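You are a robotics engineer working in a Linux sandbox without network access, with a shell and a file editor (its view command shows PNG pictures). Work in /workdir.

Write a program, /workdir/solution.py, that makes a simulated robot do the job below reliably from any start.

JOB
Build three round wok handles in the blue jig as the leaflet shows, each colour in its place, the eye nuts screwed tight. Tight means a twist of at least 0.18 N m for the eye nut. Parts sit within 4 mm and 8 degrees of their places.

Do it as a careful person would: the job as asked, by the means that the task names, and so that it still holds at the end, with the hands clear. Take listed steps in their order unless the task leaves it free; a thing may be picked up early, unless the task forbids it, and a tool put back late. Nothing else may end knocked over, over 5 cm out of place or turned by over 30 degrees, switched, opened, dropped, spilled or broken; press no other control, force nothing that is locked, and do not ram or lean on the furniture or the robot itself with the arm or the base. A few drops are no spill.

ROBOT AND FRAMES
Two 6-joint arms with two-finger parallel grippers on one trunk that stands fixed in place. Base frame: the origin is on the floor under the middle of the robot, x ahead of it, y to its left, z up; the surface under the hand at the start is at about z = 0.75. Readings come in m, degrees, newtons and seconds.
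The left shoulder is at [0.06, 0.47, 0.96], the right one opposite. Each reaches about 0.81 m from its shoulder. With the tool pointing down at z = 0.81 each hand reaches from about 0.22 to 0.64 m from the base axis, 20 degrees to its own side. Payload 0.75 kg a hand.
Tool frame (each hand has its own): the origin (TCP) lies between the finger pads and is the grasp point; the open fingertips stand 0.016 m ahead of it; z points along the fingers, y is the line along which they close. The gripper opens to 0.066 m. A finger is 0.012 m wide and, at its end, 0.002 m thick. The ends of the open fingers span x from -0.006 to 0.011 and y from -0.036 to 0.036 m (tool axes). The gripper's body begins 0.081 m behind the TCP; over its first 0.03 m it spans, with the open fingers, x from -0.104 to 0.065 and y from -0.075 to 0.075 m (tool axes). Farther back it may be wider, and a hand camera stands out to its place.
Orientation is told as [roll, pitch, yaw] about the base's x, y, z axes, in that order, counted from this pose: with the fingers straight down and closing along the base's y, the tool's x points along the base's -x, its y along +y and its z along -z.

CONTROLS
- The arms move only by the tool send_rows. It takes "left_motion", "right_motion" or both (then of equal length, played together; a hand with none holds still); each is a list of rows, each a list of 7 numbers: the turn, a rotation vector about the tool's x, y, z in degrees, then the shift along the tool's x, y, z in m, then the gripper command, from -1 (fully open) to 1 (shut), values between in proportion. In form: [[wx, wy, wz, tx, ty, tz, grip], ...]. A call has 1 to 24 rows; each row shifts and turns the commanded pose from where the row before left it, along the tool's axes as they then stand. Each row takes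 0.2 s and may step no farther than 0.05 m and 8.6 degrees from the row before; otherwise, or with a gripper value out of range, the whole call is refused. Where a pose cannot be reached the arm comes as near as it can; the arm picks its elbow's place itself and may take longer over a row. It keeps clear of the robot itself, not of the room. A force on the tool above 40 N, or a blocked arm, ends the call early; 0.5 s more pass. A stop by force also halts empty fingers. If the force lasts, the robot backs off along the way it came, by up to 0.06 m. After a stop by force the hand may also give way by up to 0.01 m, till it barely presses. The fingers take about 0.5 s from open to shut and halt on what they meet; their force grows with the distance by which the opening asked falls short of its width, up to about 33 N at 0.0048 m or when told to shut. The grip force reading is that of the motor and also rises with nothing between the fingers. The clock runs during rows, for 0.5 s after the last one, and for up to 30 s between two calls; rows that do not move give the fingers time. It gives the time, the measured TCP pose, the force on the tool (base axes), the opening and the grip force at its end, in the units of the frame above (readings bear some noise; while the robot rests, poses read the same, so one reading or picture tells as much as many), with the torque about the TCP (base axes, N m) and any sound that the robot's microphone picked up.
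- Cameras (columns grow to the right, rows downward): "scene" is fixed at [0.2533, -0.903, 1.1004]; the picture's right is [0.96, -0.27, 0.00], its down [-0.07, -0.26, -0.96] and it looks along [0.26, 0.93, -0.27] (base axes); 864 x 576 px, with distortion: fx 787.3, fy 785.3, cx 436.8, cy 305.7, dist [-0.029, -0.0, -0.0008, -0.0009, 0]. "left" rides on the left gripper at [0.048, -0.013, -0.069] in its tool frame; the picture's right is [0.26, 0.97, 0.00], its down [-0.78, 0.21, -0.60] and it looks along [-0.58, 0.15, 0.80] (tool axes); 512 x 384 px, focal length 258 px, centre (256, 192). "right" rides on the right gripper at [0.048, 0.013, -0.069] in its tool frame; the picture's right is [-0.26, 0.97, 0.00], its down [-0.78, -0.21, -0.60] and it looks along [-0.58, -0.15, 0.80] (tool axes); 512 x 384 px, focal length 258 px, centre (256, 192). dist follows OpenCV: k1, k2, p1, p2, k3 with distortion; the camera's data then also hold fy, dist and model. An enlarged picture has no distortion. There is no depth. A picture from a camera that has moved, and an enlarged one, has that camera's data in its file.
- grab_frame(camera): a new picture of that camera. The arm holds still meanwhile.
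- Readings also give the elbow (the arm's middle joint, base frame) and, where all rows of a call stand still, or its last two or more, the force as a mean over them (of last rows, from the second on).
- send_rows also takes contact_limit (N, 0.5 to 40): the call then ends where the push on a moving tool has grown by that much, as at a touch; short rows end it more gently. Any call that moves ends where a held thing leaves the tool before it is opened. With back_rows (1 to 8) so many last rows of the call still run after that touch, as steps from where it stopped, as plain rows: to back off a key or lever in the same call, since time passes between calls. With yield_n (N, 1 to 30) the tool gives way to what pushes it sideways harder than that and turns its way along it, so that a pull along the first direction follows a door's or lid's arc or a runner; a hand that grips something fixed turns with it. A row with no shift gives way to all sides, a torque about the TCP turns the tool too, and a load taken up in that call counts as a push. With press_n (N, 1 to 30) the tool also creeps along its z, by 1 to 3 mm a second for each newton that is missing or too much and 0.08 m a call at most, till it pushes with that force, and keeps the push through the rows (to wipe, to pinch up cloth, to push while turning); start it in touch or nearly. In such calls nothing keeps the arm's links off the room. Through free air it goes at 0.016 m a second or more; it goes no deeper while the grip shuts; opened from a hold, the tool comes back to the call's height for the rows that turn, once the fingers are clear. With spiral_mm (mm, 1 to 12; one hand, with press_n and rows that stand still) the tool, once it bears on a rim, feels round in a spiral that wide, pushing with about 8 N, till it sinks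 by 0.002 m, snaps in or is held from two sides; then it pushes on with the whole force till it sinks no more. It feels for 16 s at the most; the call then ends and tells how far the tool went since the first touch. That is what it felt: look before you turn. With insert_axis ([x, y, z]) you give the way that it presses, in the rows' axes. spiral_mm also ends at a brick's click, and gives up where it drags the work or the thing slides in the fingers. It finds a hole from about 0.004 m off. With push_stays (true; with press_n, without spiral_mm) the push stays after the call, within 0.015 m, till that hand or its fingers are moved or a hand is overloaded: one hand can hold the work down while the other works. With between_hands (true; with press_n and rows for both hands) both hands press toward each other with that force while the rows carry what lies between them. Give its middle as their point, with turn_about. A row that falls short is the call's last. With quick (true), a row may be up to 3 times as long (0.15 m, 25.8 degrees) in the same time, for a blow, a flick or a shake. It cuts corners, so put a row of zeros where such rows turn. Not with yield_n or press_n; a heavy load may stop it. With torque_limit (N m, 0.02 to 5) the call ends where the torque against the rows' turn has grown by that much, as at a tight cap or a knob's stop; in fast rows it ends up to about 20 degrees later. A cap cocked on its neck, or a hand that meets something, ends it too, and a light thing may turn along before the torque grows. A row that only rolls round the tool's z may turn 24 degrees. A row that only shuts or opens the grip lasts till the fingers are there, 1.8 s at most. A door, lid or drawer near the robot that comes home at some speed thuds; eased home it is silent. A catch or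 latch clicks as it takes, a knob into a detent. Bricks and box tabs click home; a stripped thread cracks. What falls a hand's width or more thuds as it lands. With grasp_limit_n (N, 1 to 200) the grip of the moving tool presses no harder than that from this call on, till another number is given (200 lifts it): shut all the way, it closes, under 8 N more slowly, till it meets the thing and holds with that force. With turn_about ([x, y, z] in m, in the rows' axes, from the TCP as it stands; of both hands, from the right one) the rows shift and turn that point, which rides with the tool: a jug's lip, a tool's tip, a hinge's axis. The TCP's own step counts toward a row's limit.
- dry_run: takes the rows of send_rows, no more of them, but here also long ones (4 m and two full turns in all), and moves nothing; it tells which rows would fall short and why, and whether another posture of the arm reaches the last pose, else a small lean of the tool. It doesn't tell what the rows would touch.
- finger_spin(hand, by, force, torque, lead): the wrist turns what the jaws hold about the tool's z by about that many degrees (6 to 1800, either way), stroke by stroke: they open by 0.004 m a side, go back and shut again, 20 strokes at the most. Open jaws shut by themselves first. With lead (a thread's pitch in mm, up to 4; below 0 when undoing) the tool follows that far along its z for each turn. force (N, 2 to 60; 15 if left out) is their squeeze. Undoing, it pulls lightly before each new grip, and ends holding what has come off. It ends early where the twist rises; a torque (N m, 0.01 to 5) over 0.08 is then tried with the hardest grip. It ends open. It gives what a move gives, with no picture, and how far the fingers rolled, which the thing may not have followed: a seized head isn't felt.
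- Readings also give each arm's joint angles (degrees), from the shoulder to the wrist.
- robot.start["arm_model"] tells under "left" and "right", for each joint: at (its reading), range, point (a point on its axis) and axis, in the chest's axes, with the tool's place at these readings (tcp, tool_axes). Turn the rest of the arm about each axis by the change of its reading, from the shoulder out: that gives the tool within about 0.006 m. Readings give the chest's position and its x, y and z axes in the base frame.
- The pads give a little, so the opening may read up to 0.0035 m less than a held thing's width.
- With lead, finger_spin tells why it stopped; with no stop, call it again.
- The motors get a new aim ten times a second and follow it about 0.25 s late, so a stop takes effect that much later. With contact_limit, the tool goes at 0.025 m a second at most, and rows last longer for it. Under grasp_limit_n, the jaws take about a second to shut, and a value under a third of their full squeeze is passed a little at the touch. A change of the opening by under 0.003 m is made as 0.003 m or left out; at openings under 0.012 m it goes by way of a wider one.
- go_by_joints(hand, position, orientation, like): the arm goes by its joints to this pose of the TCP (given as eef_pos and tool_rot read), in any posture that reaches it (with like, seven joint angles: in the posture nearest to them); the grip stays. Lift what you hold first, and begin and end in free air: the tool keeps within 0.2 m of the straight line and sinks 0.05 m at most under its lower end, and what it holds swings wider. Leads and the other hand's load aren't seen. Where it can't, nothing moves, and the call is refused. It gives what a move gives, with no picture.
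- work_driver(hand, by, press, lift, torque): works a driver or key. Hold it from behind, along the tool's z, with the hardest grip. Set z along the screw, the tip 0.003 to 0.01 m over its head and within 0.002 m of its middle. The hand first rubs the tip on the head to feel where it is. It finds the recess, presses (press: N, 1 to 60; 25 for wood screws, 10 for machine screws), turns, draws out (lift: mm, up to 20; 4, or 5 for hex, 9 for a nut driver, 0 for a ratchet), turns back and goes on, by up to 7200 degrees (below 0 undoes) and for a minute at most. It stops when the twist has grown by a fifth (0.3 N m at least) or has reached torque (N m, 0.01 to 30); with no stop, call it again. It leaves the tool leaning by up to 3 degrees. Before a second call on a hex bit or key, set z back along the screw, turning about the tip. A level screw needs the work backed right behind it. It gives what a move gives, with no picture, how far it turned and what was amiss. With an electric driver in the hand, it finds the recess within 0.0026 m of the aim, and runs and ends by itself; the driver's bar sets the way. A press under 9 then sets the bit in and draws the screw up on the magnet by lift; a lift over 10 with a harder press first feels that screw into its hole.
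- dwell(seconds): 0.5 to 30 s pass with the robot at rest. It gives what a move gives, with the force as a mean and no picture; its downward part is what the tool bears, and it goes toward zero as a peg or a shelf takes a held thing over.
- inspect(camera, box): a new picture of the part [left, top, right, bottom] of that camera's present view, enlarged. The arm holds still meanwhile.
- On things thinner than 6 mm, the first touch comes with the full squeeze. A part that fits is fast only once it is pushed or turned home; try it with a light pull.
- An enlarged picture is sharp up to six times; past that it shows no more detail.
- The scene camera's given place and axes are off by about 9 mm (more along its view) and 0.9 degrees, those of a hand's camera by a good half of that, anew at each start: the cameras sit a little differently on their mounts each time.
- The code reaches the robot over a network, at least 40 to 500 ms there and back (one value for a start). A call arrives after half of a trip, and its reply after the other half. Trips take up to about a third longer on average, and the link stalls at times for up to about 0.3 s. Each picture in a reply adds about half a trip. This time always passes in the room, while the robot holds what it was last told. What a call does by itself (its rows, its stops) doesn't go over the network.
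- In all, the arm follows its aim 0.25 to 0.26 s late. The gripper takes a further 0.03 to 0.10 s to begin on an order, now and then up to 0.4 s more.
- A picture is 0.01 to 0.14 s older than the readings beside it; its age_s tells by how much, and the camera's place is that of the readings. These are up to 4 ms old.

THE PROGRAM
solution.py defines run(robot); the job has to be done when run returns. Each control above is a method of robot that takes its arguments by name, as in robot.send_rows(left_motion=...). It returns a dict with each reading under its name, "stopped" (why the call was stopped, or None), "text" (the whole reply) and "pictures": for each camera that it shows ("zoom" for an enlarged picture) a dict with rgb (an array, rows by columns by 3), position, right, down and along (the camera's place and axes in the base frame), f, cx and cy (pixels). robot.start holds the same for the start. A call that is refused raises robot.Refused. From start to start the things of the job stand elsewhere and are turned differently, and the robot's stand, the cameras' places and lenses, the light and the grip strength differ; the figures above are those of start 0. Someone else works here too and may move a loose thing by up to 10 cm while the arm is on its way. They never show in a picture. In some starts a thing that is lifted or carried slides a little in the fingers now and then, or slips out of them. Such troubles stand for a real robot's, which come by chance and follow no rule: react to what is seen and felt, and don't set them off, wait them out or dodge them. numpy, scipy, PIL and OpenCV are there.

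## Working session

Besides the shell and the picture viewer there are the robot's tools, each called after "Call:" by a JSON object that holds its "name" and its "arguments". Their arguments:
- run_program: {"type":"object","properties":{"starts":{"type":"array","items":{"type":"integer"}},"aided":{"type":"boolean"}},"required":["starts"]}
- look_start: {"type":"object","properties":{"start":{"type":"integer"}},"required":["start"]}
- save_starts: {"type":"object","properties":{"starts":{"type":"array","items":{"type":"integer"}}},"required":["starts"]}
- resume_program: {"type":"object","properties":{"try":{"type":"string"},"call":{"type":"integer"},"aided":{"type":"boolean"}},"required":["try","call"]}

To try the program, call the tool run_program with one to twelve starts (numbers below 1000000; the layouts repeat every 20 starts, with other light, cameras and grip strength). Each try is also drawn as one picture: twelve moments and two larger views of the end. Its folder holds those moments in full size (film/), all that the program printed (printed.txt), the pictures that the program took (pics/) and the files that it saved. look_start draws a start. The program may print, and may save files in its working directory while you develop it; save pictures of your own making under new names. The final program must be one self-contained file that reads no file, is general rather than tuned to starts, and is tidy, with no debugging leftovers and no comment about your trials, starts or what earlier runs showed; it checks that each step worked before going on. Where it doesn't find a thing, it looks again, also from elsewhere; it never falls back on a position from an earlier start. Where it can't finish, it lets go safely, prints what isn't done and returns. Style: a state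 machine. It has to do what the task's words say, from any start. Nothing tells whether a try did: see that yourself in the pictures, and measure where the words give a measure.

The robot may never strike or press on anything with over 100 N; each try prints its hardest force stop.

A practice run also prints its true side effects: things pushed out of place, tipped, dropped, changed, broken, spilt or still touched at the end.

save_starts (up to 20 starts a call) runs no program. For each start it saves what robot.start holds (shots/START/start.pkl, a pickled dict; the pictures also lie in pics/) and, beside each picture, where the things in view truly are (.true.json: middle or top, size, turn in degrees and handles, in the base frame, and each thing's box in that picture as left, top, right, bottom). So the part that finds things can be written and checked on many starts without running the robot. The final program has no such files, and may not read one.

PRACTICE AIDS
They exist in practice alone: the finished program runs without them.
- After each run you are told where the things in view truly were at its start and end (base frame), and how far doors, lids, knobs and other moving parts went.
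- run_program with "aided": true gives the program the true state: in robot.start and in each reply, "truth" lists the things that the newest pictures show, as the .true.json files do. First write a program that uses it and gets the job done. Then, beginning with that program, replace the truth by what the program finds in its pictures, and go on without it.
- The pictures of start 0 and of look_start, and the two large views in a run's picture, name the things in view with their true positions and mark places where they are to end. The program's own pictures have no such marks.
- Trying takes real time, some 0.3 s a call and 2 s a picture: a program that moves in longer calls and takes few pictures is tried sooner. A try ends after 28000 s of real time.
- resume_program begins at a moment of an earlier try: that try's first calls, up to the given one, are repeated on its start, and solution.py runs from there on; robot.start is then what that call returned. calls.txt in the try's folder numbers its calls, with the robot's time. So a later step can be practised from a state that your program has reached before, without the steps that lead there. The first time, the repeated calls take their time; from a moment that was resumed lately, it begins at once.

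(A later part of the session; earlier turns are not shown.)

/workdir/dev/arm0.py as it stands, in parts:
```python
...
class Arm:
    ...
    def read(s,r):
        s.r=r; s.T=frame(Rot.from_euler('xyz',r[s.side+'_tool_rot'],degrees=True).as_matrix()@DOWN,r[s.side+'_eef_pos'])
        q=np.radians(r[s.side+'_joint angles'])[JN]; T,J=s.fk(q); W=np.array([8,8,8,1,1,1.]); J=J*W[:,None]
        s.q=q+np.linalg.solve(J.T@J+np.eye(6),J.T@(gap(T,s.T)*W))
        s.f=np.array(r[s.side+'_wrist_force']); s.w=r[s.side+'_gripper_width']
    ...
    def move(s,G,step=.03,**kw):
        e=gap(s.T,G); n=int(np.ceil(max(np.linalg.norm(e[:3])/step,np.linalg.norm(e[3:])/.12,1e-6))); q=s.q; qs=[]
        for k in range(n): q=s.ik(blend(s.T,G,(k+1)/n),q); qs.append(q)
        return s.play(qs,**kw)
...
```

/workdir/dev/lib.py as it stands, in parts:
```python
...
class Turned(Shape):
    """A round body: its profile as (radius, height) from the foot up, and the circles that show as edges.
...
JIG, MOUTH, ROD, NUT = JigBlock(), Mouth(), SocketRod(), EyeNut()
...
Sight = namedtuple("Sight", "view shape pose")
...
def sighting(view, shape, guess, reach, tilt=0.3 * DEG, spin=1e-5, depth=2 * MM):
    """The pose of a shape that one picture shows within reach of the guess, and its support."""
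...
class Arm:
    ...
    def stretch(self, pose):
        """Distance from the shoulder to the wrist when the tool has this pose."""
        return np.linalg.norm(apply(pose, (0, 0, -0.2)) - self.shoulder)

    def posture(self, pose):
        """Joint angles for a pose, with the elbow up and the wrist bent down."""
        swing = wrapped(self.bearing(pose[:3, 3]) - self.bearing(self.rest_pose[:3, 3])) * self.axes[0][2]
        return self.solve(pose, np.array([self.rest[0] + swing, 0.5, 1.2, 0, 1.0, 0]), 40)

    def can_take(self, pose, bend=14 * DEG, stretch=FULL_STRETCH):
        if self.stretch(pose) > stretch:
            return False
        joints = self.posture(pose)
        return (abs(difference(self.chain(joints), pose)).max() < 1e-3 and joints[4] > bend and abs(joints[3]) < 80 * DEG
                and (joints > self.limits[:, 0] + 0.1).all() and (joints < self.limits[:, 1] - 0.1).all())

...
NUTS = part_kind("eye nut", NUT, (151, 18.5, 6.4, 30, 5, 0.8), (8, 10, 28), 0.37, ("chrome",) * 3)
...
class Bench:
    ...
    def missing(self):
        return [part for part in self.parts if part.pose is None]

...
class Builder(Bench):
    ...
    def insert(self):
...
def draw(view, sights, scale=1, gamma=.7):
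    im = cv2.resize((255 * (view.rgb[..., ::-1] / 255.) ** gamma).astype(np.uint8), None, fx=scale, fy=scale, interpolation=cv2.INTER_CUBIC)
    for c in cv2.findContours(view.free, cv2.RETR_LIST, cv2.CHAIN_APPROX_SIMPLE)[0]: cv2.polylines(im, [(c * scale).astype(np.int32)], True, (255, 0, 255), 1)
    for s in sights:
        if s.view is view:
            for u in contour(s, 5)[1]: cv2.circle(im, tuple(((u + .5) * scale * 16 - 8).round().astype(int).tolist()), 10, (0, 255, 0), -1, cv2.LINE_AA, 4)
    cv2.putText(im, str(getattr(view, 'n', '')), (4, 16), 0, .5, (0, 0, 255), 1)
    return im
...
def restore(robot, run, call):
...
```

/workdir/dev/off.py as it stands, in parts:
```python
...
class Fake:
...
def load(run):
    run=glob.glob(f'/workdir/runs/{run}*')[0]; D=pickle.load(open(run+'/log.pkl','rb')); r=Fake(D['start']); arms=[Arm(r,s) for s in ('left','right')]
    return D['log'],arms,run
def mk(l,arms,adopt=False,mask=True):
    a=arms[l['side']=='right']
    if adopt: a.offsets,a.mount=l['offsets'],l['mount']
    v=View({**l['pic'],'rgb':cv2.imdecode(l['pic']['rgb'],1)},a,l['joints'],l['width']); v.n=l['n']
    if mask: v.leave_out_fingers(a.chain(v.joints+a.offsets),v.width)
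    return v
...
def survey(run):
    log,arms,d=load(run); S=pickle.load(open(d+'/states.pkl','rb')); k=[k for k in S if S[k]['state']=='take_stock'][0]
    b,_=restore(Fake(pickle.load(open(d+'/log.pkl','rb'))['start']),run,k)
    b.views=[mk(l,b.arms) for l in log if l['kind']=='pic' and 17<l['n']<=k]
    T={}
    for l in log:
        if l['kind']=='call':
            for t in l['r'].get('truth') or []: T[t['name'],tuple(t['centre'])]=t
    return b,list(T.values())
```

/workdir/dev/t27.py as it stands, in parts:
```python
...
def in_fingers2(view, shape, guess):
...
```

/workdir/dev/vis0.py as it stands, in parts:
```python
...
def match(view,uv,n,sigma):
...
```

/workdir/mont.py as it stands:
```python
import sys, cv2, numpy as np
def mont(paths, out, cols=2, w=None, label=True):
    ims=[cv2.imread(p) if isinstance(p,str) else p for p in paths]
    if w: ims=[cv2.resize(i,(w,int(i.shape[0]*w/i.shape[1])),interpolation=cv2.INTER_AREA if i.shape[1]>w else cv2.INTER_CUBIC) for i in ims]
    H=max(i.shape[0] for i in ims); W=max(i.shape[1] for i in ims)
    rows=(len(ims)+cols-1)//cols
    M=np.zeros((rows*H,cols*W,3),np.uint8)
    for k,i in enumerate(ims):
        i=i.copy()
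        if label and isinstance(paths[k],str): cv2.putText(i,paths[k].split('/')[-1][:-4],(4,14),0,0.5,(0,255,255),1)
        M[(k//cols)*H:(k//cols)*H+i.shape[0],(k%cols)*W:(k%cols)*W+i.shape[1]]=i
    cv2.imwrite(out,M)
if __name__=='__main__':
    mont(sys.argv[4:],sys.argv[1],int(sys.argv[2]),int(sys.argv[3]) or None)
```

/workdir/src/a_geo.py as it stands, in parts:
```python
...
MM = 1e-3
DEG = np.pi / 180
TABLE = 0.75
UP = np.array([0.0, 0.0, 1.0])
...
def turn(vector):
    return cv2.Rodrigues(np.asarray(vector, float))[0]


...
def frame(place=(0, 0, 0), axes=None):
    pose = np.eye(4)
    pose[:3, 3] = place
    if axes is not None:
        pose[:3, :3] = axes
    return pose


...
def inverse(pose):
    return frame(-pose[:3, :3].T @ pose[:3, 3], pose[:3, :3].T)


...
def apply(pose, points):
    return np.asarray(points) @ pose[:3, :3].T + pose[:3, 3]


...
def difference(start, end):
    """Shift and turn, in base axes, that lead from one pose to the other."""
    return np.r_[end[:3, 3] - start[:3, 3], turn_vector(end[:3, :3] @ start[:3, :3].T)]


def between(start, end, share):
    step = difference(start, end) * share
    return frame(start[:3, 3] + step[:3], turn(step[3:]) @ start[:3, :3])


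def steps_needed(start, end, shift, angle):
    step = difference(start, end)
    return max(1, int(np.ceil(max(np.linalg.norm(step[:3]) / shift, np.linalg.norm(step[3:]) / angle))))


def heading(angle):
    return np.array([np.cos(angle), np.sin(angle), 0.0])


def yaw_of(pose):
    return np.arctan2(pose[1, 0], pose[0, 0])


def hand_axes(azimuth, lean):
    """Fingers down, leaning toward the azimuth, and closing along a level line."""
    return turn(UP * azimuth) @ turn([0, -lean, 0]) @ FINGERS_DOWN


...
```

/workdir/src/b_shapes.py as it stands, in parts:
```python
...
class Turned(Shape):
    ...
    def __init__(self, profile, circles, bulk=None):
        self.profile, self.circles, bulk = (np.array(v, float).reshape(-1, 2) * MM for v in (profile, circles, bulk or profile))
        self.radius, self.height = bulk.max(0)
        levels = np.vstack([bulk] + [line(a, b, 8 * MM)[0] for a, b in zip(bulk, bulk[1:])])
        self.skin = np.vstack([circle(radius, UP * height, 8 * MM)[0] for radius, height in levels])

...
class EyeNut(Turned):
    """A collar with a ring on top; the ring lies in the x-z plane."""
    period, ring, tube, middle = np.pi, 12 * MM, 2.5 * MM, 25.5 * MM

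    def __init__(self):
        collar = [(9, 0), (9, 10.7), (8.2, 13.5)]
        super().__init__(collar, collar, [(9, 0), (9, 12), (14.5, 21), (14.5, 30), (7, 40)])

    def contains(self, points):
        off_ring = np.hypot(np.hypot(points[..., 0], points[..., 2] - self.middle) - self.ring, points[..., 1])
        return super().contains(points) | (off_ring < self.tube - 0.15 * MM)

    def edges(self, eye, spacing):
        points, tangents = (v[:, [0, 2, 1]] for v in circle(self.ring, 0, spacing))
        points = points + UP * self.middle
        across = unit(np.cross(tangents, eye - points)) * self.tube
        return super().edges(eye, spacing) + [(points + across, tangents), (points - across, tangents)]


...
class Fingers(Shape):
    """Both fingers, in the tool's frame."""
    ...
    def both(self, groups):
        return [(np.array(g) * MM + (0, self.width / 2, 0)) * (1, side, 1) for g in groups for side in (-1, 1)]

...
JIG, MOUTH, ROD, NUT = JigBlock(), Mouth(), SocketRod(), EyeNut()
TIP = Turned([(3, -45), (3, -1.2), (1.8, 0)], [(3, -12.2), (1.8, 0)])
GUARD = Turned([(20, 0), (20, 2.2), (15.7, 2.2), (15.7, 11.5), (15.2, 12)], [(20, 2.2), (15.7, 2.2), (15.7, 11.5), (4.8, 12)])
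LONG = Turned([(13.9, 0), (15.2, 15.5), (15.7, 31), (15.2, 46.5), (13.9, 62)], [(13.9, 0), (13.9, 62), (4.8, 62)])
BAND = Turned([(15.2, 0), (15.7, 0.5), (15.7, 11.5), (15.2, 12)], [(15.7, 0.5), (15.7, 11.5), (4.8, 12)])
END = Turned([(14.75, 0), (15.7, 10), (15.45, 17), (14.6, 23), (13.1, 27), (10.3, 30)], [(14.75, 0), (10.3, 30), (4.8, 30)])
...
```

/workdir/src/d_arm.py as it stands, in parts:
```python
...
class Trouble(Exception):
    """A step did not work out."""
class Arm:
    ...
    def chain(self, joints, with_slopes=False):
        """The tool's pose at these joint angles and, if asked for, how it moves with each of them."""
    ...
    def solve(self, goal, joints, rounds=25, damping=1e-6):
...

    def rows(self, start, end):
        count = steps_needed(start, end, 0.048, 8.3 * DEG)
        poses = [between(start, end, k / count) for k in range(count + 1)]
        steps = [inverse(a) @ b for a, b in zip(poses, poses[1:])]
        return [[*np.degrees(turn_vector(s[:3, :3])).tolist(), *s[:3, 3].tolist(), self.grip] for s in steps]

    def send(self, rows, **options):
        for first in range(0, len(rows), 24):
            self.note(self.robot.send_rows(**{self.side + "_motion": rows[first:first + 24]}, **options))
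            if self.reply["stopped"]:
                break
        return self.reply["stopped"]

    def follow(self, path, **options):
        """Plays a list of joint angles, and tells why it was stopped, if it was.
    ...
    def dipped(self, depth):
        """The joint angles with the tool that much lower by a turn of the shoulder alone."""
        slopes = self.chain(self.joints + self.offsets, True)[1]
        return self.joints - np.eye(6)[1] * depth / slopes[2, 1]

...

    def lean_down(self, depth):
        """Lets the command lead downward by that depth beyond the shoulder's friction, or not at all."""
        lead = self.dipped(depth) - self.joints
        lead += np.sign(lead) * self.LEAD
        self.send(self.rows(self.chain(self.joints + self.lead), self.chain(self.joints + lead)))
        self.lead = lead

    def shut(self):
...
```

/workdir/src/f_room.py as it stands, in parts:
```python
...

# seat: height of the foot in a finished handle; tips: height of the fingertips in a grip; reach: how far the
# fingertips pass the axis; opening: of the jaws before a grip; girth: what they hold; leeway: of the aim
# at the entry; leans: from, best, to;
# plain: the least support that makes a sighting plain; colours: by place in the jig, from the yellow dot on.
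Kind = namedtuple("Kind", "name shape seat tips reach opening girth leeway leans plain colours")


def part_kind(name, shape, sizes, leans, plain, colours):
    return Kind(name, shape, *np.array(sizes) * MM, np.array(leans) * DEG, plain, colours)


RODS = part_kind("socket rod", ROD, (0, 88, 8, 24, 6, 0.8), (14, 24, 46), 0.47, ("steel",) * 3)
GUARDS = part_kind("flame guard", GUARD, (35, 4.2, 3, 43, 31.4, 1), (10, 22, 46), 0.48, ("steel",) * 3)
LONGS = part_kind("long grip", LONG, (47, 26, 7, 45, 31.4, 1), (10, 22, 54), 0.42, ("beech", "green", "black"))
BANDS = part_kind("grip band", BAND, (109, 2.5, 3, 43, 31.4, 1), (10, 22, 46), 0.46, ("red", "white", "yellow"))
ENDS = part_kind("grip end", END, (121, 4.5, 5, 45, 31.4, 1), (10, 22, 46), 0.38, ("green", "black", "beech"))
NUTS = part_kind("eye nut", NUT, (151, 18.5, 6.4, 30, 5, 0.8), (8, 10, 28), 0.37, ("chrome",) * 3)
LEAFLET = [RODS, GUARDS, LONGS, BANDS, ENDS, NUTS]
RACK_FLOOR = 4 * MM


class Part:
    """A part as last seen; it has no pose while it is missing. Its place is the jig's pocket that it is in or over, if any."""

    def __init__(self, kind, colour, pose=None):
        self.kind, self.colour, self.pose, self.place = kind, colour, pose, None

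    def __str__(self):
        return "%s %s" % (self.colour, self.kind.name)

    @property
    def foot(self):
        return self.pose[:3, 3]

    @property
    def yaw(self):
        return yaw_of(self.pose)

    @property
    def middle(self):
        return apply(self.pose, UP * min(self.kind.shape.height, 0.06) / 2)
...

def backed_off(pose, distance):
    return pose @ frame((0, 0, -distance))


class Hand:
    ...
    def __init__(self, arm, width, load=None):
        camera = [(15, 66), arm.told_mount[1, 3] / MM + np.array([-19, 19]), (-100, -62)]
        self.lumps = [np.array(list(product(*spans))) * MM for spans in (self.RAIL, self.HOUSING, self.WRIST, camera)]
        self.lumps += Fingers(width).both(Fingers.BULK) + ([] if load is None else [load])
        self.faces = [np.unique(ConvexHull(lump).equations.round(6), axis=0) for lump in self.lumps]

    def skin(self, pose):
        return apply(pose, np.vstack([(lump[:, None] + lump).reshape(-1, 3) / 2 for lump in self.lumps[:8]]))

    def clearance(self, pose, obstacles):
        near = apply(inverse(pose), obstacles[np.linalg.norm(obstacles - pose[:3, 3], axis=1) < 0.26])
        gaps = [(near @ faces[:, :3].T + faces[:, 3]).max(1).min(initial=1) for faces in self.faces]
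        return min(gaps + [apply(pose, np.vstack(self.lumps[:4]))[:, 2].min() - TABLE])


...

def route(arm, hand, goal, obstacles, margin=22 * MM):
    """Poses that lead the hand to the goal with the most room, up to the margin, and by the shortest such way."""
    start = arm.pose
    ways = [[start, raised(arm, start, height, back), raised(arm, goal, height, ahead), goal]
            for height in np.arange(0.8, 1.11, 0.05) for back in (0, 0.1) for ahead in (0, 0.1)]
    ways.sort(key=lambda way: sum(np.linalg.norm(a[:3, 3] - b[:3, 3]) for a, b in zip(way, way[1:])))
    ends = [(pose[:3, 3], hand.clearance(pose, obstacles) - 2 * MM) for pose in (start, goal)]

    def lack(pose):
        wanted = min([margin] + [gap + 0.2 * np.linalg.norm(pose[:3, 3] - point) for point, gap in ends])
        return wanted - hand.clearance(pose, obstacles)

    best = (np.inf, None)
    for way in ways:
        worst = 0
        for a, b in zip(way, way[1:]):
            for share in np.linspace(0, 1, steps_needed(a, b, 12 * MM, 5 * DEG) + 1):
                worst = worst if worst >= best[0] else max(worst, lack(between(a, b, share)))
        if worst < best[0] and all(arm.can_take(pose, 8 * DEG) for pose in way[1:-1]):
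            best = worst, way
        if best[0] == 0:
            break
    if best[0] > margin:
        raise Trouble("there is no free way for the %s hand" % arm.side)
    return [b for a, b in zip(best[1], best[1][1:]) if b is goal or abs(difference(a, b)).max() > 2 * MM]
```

```bash
cd /workdir; cat > dev/t28.py <<'E'
import sys; sys.path.insert(0,'dev')
exec(open('dev/t27.py').read().split("C=pickle")[0])
C=pickle.load(open('dev/inhand.pkl','rb'))
shape=Turned([(20, 0), (20, 2.2), (15.7, 2.2), (15.7, 11.5)], [(20,0),(20, 2.2), (15.7, 2.2), (15.7, 11.5), (4.8, 12)])
ims=[]
for c in C:
    if c['kind']!='flame guard': continue
    arm=object.__new__(Arm); arm.__dict__.update(c['arm']); v=mk(c['pic'],[arm,arm])
    pose,s,first,alt=in_fingers2(v,shape,c['prior']); d=difference(c['prior'],pose)
    if s<0.62 or len(ims)==0: print(c['run'],c['n'],s,first,alt and alt[1:],d[:3]*1e3,v.width); ims.append(draw(v,[Sight(v,shape,inverse(arm.mount)@pose)]))
mont(ims[:6],'v/a.png',3,512)
E
time python3 dev/t28.py
```

```text
024_start14 87 0.74792826633845 (np.float64(0.74792826633845), np.float64(194.32668655999623)) None [-0.67  0.17  1.37] 0.0302
024_start17 239 0.28836447446416097 (np.float64(0.28836447446416097), np.float64(50.08793975602627)) (np.float64(0.39507732029995785), np.float64(79.6501290974863)) [-0.98 -0.08 -0.55] 0.0293
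024_start21 327 0.5706329983709671 (np.float64(0.5706329983709671), np.float64(156.89610839237073)) (np.float64(0.6684105498565757), np.float64(192.84872454664614)) [ 1.48 -0.07 -1.19] 0.0306
real	0m11.749s
user	0m11.331s
sys	0m0.647s
```

View /workdir/v/a.png

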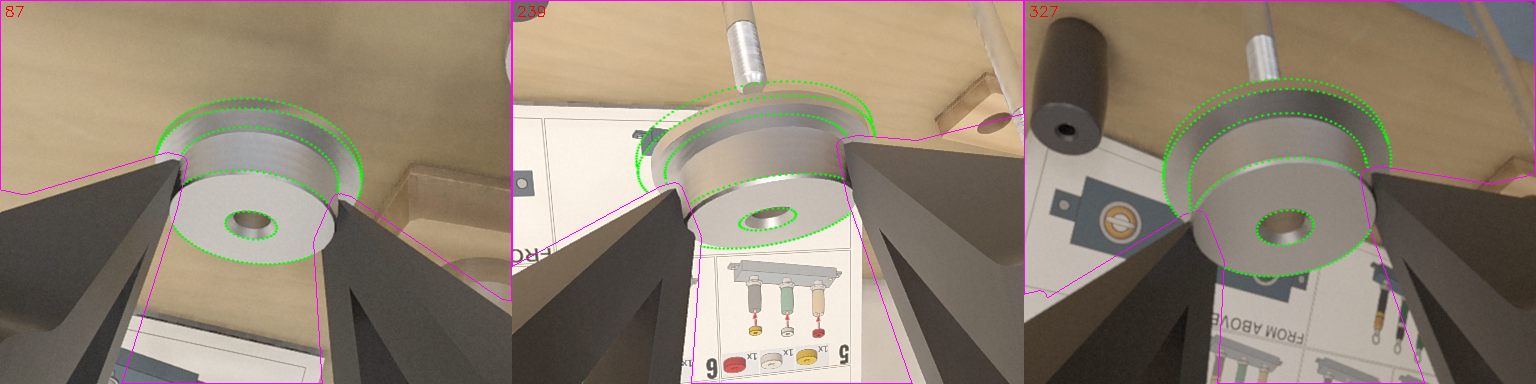

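```bash
cd /workdir; cat > dev/t29.py <<'E'
import sys; sys.path.insert(0,'dev')
from off import *
log,arms,d=load('024_start15'); a=arms[1]
def show(lean,z,dists):
    print('lean',lean,'rows: distance; cols swing 0,15,30,45,60,90,120,150 (bend/roll)')
    for dist in dists:
        o=''
        for sw in (0,15,30,45,60,90,120,150):
            p=np.r_[a.shoulder[:2],z]+heading(45*DEG)*dist; T=frame(p,hand_axes((45+sw)*DEG,lean*DEG)); j=a.posture(T)
            o+='%4.0f/%4.0f%s '%(j[4]/DEG,j[3]/DEG,'*' if a.can_take(T) else ' ') if a.stretch(T)<.585 else '    far    '
        print(dist,o)
show(-45,.77,(.3,.35,.4,.45,.5,.55,.6,.65))
show(45,.79,(.45,.5,.55,.6,.65,.7))
show(59,.785,(.5,.55,.6,.65,.7,.74))
E
python3 dev/t29.py; python3 mont.py v/a.png 3 512 $(ls runs/024_start15/03[23]*_v.jpg | tail -6)
```

```text
lean -45 rows: distance; cols swing 0,15,30,45,60,90,120,150 (bend/roll)
0.3   85/   0*   84/  -7*   82/ -15*   78/ -22*   72/ -30*   59/ -49*   46/ -78*   43/-126  
0.35   94/   0*   92/  -8*   89/ -15*   84/ -22*   78/ -30*   62/ -48*   46/ -76*   38/-123  
0.4  103/  -0*  102/  -8*   98/ -16*   92/ -23*   84/ -30*   65/ -47*   47/ -73*   34/-118  
0.45     far        far     110/ -17   101/ -24*   91/ -31*   70/ -46*   48/ -69*   31/-111  
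0.5     far        far        far        far        far      75/ -45*   50/ -64*   28/-100  
0.55     far        far        far        far        far      82/ -44*   53/ -59*   27/ -87  
0.6     far        far        far        far        far        far      57/ -54*   27/ -72* 
0.65     far        far        far        far        far        far        far      31/ -57* 
lean 45 rows: distance; cols swing 0,15,30,45,60,90,120,150 (bend/roll)
0.45  -20/   0    23/ 138    29/ 105    39/  83    49/  66*   71/  45*   93/  31*  111/  17* 
0.5  -14/   0    18/ 127    27/  95    39/  76*   51/  62*   76/  44*  103/  33      far    
0.55   -7/   0    15/ 107    27/  82    40/  68*   54/  58*   83/  44*     far        far    
0.6    0/  -0    14/  78    28/  68*   43/  60*   58/  53*     far        far        far    
0.65    9/  -0    18/  50*   32/  55*   48/  51*     far        far        far        far    
0.7   19/  -0*   26/  31*   40/  41      far        far        far        far        far    
lean 59 rows: distance; cols swing 0,15,30,45,60,90,120,150 (bend/roll)
0.5  -38/   0    39/ 149    43/ 120    50/  95    60/  77*   85/  54*     far        far    
0.55  -31/   0    33/ 145    39/ 114    48/  91    61/  74*   91/  55      far        far    
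0.6  -23/   0    27/ 137    35/ 105    48/  84    62/  70*     far        far        far    
0.65  -15/   0    21/ 124    33/  94    48/  76*     far        far        far        far    
0.7   -5/   0    17/  97    33/  77      far        far        far        far        far    
0.74    5/  -0    19/  63      far        far        far        far        far        far    
```

View /workdir/v/a.png

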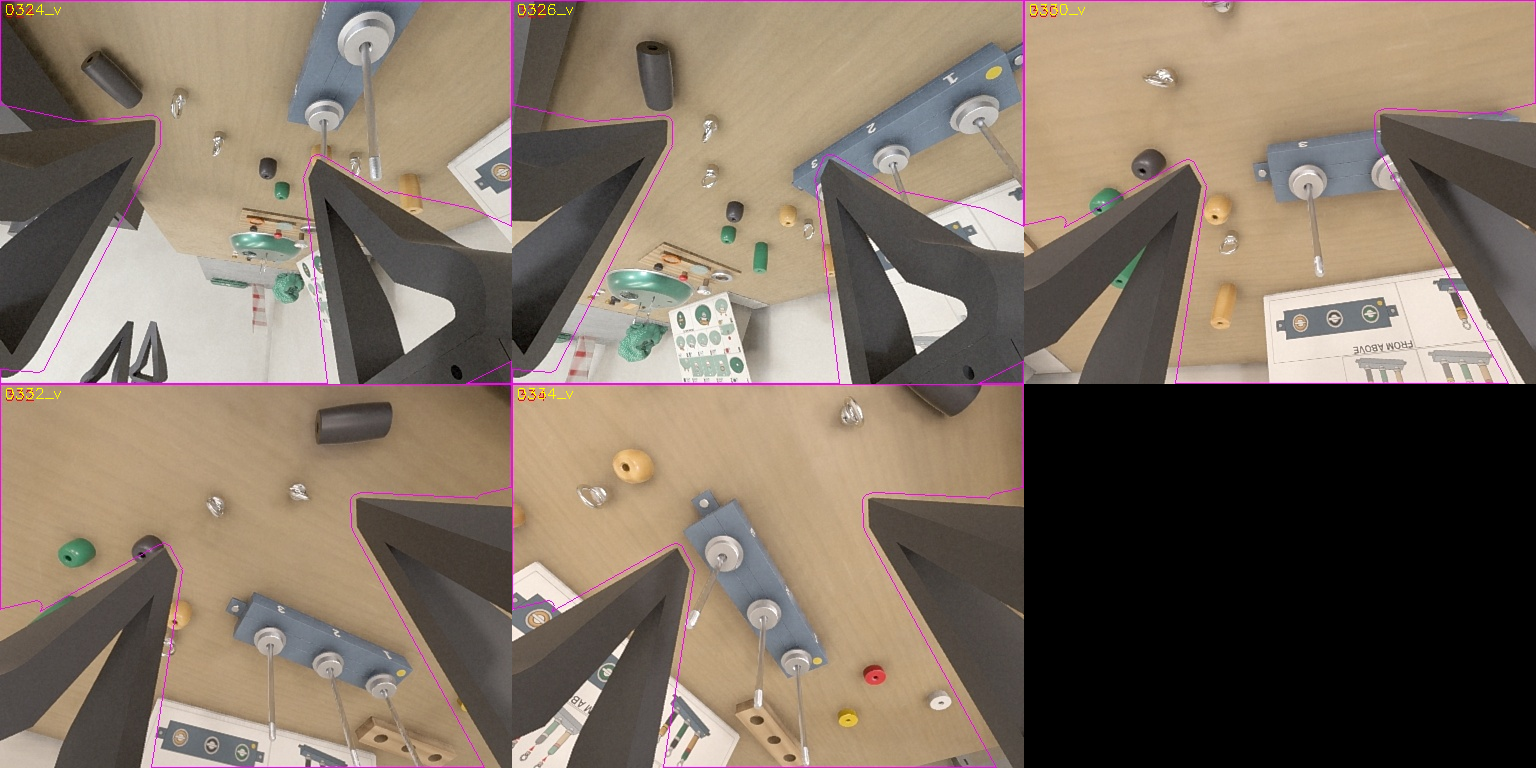

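```bash
cd /workdir; python3 - <<'E'
import re,glob,numpy as np
R={};V={}
for f in sorted(glob.glob('runs/02[245]_*/out.txt')):
    cur=''
    for l in open(f):
        m=re.match(r'\[(\d+)\] approach (\w+) (\w+) (.*) to (\S+) lean (\d+)',l)
        if m: cur=m[4]
        m=re.match(r'\[(\d+)\]   standing \[(.*?)\] (\S+) (\S+) (\S+)',l)
        if m: R.setdefault(cur,[]).append(float(m[4]))
        m=re.match(r'\[(\d+)\]   verify \[(.*?)\] (\S+) ',l)
        if m: V.setdefault(cur,[]).append((float(m[3]),float(m[2].split()[2])))
for k,v in R.items(): print(k,len(v),np.sort(v)[:26 if 'nut' in k else 8],np.median(v))
for k,v in V.items(): v=np.array(v); print('verify',k,len(v),np.sort(v[:,0])[:5],np.sort(abs(v[:,1]))[-4:])
E
grep -h "found" runs/024*/out.txt | awk '{k=$3" "$4" "$5; m=$NF; if(!(k in lo)||m<lo[k]) lo[k]=m; s[k]+=m; n[k]++} END{for(k in lo) print k, lo[k], s[k]/n[k]}' | sort
```

```text
socket rod 55 [0.43 0.57 0.58 0.58 0.58 0.59 0.6  0.6 ] 0.69
flame guard 58 [0.03 0.08 0.1  0.67 0.69 0.7  0.7  0.7 ] 0.74
long grip 39 [0.43 0.47 0.6  0.62 0.63 0.63 0.63 0.63] 0.69
grip band 52 [0.06 0.17 0.18 0.67 0.68 0.72 0.73 0.73] 0.8
grip end 39 [0.57 0.59 0.61 0.62 0.62 0.63 0.64 0.64] 0.7
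eye nut 44 [0.   0.19 0.22 0.23 0.24 0.27 0.28 0.3  0.31 0.31 0.32 0.35 0.36 0.36
 0.37 0.4  0.43 0.44 0.45 0.46 0.47 0.47 0.48 0.49 0.49 0.49] 0.475
verify socket rod 54 [0.49 0.52 0.53 0.53 0.54] [0.71 0.76 0.83 0.95]
verify flame guard 39 [0.68 0.69 0.7  0.7  0.71] [1.   1.05 1.4  1.64]
verify long grip 36 [0.62 0.63 0.64 0.64 0.65] [1.35 1.47 1.56 2.58]
verify grip band 36 [0.7  0.7  0.71 0.71 0.72] [1.26 1.3  1.48 1.74]
verify grip end 36 [0.6  0.65 0.65 0.66 0.66] [0.93 1.04 1.07 1.41]
verify eye nut 5 [0.33 0.35 0.53 0.64 0.68] [1.56 2.53 3.66 4.58]
beech grip end 0.57 0.605833
beech long grip 0.62 0.694167
black grip end 0.46 0.598333
black long grip 0.60 0.685833
chrome eye nut 0.38 0.498333
green grip end 0.39 0.480833
green long grip 0.45 0.563333
red grip band 0.58 0.655385
steel flame guard 0.61 0.6925
steel socket rod 0.54 0.603056
white grip band 0.62 0.695833
yellow grip band 0.54 0.625385
```

```bash
cd /workdir; cat > dev/t30.py <<'E'
import sys; sys.path.insert(0,'dev')
from off import *
import re
class Nut2(EyeNut):
    def edges(self, eye, spacing):
        E=super().edges(eye, spacing)
        return [E[k] for k in self.keep]+E[-2:]
def variant(keep):
    n=Nut2(); n.keep=keep; return n
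V={'all':NUT,'top2':variant([1,2]),'top':variant([2]),'mid':variant([1]),'ring':variant([])}
ims=[];rows=[]
for d in sorted(glob.glob('runs/024*'))+['runs/025_start22']:
    run=d[5:]; D=pickle.load(open(d+'/log.pkl','rb')); log=D['log']; S=pickle.load(open(d+'/states.pkl','rb'))
    pics={l['n']:l for l in log if l['kind']=='pic'}
    for m in re.finditer(r'\[(\d+)\]   standing',open(d+'/out.txt').read()):
        n=int(m[1]); k=max(k for k in S if k<n); b,_=restore(Fake(D['start']),run,k)
        if b.move.part.kind is not NUTS or n not in pics: continue
        v=mk(pics[n],b.arms); o=[]
        for name,shape in V.items():
            pose,s=sighting(v,shape,b.move.part.pose,10*MM,spin=10*DEG); o.append(s)
            if name=='all': p0=pose
        print(run,n,'%.0f'%(b.move.lean/DEG),np.array(o))
        if o[0]<.5 and o[0]>.38: ims.append(draw(v,[Sight(v,NUT,inverse(v.camera)@p0)])[:300,100:420])
mont(ims[:10],'v/a.png',5,320)
E
python3 dev/t30.py
```

```text
024_start16 588 16 [0.45 0.42 0.46 0.39 0.43]
024_start17 559 16 [0.59 0.6  0.64 0.51 0.39]
024_start17 664 28 [0.59 0.59 0.65 0.42 0.63]
024_start17 810 8 [0.6  0.66 0.67 0.59 0.58]
024_start17 833 24 [0.29 0.23 0.25 0.23 0.35]
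024_start17 852 24 [0.36 0.35 0.35 0.34 0.38]
024_start17 870 24 [0.38 0.38 0.37 0.38 0.42]
024_start17 888 24 [0.37 0.36 0.3  0.34 0.36]
024_start17 906 24 [0.33 0.36 0.34 0.33 0.43]
024_start17 924 24 [0.33 0.31 0.29 0.28 0.3 ]
024_start18 524 16 [0.5  0.44 0.47 0.42 0.38]
024_start18 660 16 [0.24 0.32 0.33 0.29 0.38]
024_start18 826 16 [0.26 0.24 0.26 0.24 0.23]
024_start19 603 16 [0.51 0.49 0.5  0.51 0.56]
024_start19 701 28 [0.54 0.51 0.51 0.37 0.43]
024_start19 801 28 [0.6  0.6  0.67 0.56 0.62]
024_start21 653 16 [0.41 0.42 0.45 0.43 0.46]
024_start21 752 28 [0.48 0.49 0.53 0.41 0.32]
024_start22 588 16 [0.47 0.46 0.48 0.45 0.47]
024_start22 684 28 [0.52 0.5  0.54 0.48 0.55]
024_start23 518 16 [0.55 0.59 0.64 0.46 0.54]
024_start23 632 28 [0.46 0.45 0.47 0.45 0.51]
024_start23 765 8 [0.62 0.63 0.65 0.59 0.59]
024_start23 786 24 [0.54 0.56 0.59 0.48 0.52]
024_start25 517 16 [0.48 0.39 0.43 0.43 0.5 ]
024_start28 585 16 [0.45 0.46 0.49 0.46 0.5 ]
024_start28 693 28 [0.52 0.52 0.57 0.44 0.51]
024_start32 613 8 [0.59 0.6  0.65 0.48 0.57]
024_start32 714 12 [0.43 0.41 0.45 0.43 0.47]
024_start32 813 28 [0.53 0.49 0.5  0.52 0.52]
025_start22 822 8 [0.64 0.66 0.68 0.48 0.58]
025_start22 848 24 [0.2  0.21 0.21 0.28 0.31]
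025_start22 867 24 [0.28 0.27 0.31 0.26 0.4 ]
025_start22 885 24 [0.3  0.34 0.29 0.29 0.33]
025_start22 904 24 [0.33 0.3  0.32 0.3  0.36]
025_start22 922 24 [0.26 0.33 0.35 0.37 0.39]
025_start22 941 24 [0.34 0.32 0.31 0.3  0.36]
```

View /workdir/v/a.png

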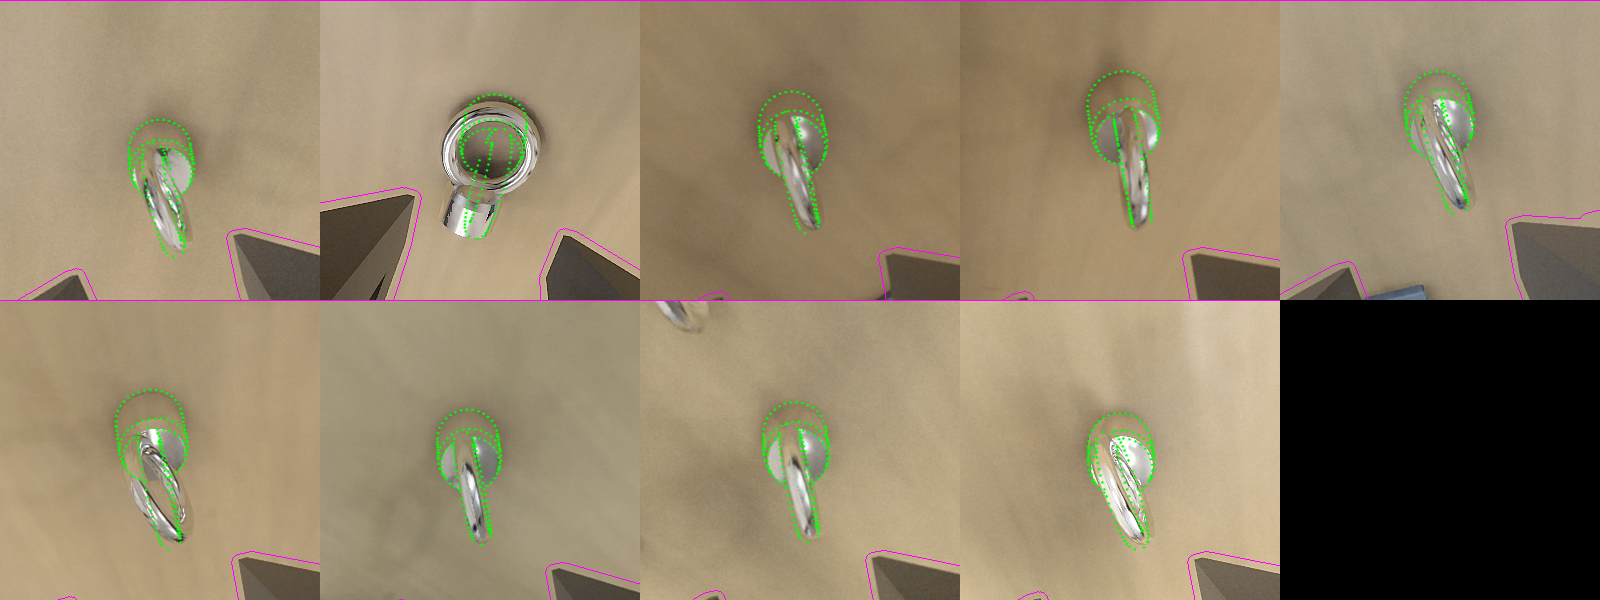

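```bash
cd /workdir; python3 - <<'E'
import re
def sub(f,a,b,n=1):
    s=open(f).read(); assert s.count(a)>=1,(f,a); assert n!=1 or s.count(a)==1,(f,a,s.count(a)); open(f,'w').write(s.replace(a,b))
# shapes
sub('src/b_shapes.py','''GUARD = Turned([(20, 0), (20, 2.2), (15.7, 2.2), (15.7, 11.5), (15.2, 12)], [(20, 2.2), (15.7, 2.2), (15.7, 11.5), (4.8, 12)])''',
'''GUARD = Turned([(20, 0), (20, 2.2), (15.7, 2.2), (15.7, 11.5)], [(20, 0), (20, 2.2), (15.7, 2.2), (15.7, 11.5), (4.8, 12)])''')
sub('src/b_shapes.py','''BAND = Turned([(15.2, 0), (15.7, 0.5), (15.7, 11.5), (15.2, 12)], [(15.7, 0.5), (15.7, 11.5), (4.8, 12)])''',
'''BAND = Turned([(15.2, 0), (15.7, 0.5), (15.7, 11.5)], [(15.7, 0.5), (15.7, 11.5), (4.8, 12)])''')
sub('src/b_shapes.py','''        self.radius, self.height = bulk.max(0)
''','''        self.radius, self.height = np.vstack([bulk, self.circles]).max(0)
        self.middle_height = min(self.height, 0.06) / 2
''')
sub('src/b_shapes.py','period, ring, tube, middle = ','period, ring, tube, eye_height = ')
sub('src/b_shapes.py','points[..., 2] - self.middle)','points[..., 2] - self.eye_height)')
sub('src/b_shapes.py','points = points + UP * self.middle','points = points + UP * self.eye_height')
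# arm
sub('src/d_arm.py','''    def rows(self, start, end):''','''    def can_pass(self, poses):
        """Whether the arm can go through these closely spaced poses without straightening its wrist or winding it up."""
        joints = self.joints + self.offsets
        for pose in poses:
            joints = self.solve(pose, joints, 4)
            if joints[4] < 4 * DEG or (joints < self.limits[:, 0] - 0.1).any() or (joints > self.limits[:, 1] + 0.1).any():
                return False
        return True

    def rows(self, start, end):''')
sub('src/d_arm.py','''    def lean_down(self, depth):
        """Lets the command lead downward by that depth beyond the shoulder's friction, or not at all."""
        lead = self.dipped(depth) - self.joints
        lead += np.sign(lead) * self.LEAD
        self.send(self.rows(self.chain(self.joints + self.lead), self.chain(self.joints + lead)))
        self.lead = lead
''','''    def unwind(self):
        self.follow([self.joints * (1, 1, 1, 1, 1, 0)])

    def relax(self):
        """Takes the command back to where the arm is, so that it no longer pushes."""
        self.follow([])
''')
s=open('src/f_room.py').read()
a=s.index('# seat: height'); b=s.index('def backed_off')
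s=s[:a]+'''# seat: height of the foot in a finished handle; tips: height of the fingertips in a grip; reach: how far the
# fingertips pass the axis; opening: of the jaws before a grip; girth: what they hold; leeway: of the aim at the
# entry; leans: of the hand (from, best, to); plain: the least support that makes a sighting plain; colours: by
# place in the jig, from the yellow dot on; repose: how it lies on its side, if it can.
Kind = namedtuple("Kind", "name shape seat tips reach opening girth leeway leans plain colours repose")
# slope: of the axis; height: of the foot's middle; waist: where along the axis it is taken; girth: what the jaws
# hold there; reversible: whether its two ends are alike.
Repose = namedtuple("Repose", "slope height waist girth reversible")
# pose: of the tool, in the part's frame.
Grip = namedtuple("Grip", "pose opening girth")


def part_kind(name, shape, sizes, leans, plain, colours, repose):
    repose = repose and Repose(repose[0] * DEG, *np.array(repose[1:]) * MM, shape in (LONG, BAND))
    return Kind(name, shape, *np.array(sizes) * MM, np.array(leans) * DEG, plain, colours, repose)


RODS = part_kind("socket rod", ROD, (0, 88, 8, 24, 6, 0.8), (14, 24, 46), 0.47, ("steel",) * 3, (-3.7, 13.2, 58, 6))
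GUARDS = part_kind("flame guard", GUARD, (35, 4.2, 3, 43, 31.4, 1), (10, 22, 46), 0.48, ("steel",) * 3, None)
LONGS = part_kind("long grip", LONG, (47, 26, 7, 45, 31.4, 1), (10, 22, 54), 0.42, ("beech", "green", "black"), (0, 15.7, 33, 31.4))
BANDS = part_kind("grip band", BAND, (109, 2.5, 3, 43, 31.4, 1), (10, 22, 46), 0.46, ("red", "white", "yellow"), (0, 15.7, 9, 31.4))
ENDS = part_kind("grip end", END, (121, 4.5, 5, 45, 31.4, 1), (10, 22, 46), 0.38, ("green", "black", "beech"), (-2, 16, 14, 31.4))
NUTS = part_kind("eye nut", NUT, (151, 18.5, 6.4, 30, 5, 0.8), (8, 10, 28), 0.37, ("chrome",) * 3, (-14, 11.3, 25.5, 29))
LEAFLET = [RODS, GUARDS, LONGS, BANDS, ENDS, NUTS]
RACK_FLOOR = 4 * MM


class Part:
    """A part as last seen; it has no pose while it is missing. Its place is the jig's pocket that it is in or over, if any."""

    def __init__(self, kind, colour):
        self.kind, self.colour, self.pose, self.place = kind, colour, None, None

    def __str__(self):
        return "%s %s" % (self.colour, self.kind.name)

    @property
    def foot(self):
        return self.pose[:3, 3]

    @property
    def yaw(self):
        return yaw_of(self.pose)

    @property
    def middle(self):
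        return middle_of(self.kind.shape, self.pose)

    def skin(self):
        return apply(self.pose, self.kind.shape.skin)


def middle_of(shape, pose):
    return apply(pose, UP * shape.middle_height)


def is_fallen(pose):
    return pose[2, 2] < 0.7


def upright(foot, yaw):
    return frame(foot, turn(UP * yaw))


def lying(kind, spot, azimuth):
    """The pose of a part that lies on its side with its middle over the spot and its top toward the azimuth."""
    axes = turn(UP * (azimuth + np.pi / 2)) @ turn((np.pi / 2 - kind.repose.slope, 0, 0))
    return frame(spot + UP * kind.repose.height - axes[:, 2] * (1, 1, 0) * kind.shape.middle_height, axes)


def pinch(point, floor, reach, azimuth, lean):
    """The tool's pose that has the fingertips that far past a point, or above it if they would get below the floor."""
    axes = hand_axes(azimuth, lean)
    height = max(point[2], floor + 4.9 * MM * abs(np.sin(lean)) + reach * np.cos(lean))
    return frame((*point[:2], height) - axes @ (3.4 * MM, 0, 15.7 * MM - reach), axes)


def grip_pose(kind, foot, azimuth, lean):
    """The tool's pose for a grip on an upright part."""
    return pinch(foot, foot[2] + kind.tips, kind.reach, azimuth, lean)


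'''+s[b:]
s=s.replace('''        self.lumps += Fingers(width).both(Fingers.BULK) + ([] if load is None else [load])
''','''        self.lumps += [] if load is None else [load]
        self.aloft = np.vstack(self.lumps)
        self.lumps += Fingers(width).both(Fingers.BULK)
''')
s=s.replace('for lump in self.lumps[:8]]))','for lump in self.lumps if len(lump) < 9]))')
s=s.replace('[apply(pose, np.vstack(self.lumps[:4]))[:, 2].min() - TABLE]','[apply(pose, self.aloft)[:, 2].min() - TABLE]')
a=s.index('    best = (np.inf, None)\n    for way')
s=s[:a]+'''    best = (np.inf, None)
    for way in ways if arm.can_take(goal, 8 * DEG, arm.FULL_STRETCH + 8 * MM) else ():
        worst, poses = 0, []
        for pose in passing(way):
            worst, poses = max(worst, lack(pose)), poses + [pose]
            if worst >= best[0]:
                break
        if worst < best[0] and all(arm.can_take(pose, 8 * DEG) for pose in way[1:-1]) and arm.can_pass(poses):
            best = worst, way
        if best[0] == 0:
            break
    if best[0] > margin:
        raise Trouble("there is no free way for the %s hand" % arm.side)
    return [b for a, b in zip(best[1], best[1][1:]) if b is goal or abs(difference(a, b)).max() > 2 * MM]


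'''
s=s.replace('''def route(arm''','''def passing(way):
    for a, b in zip(way, way[1:]):
        for share in np.linspace(0, 1, steps_needed(a, b, 12 * MM, 5 * DEG) + 1):
            yield between(a, b, share)


def route(arm''')
open('src/f_room.py','w').write(s)
E
grep -n "lean_down\|NUT.middle\|\.lead" src/[a-j]*.py | cut -c1-170
```

```text
src/d_arm.py:27:        self.lead, self.grip = np.zeros(6), -1.0
src/d_arm.py:117:        at, lead, commands = self.joints, self.lead, [self.joints + self.lead]
src/d_arm.py:124:        self.lead = lead if stopped else np.zeros(6)
src/d_arm.py:153:                self.lead = self.dipped(excess) - self.joints
src/i_job.py:289:        arm.lean_down(0)
src/i_job.py:297:        return frame(self.entry(NUTS, self.move.place) + self.bias + UP * (NUT.middle + NUT.ring - 1.5 * MM - depth), axes)
src/i_job.py:317:        guess = upright(goal[:3, 3] - UP * (NUT.middle + NUT.ring - 1.5 * MM), expected)
```

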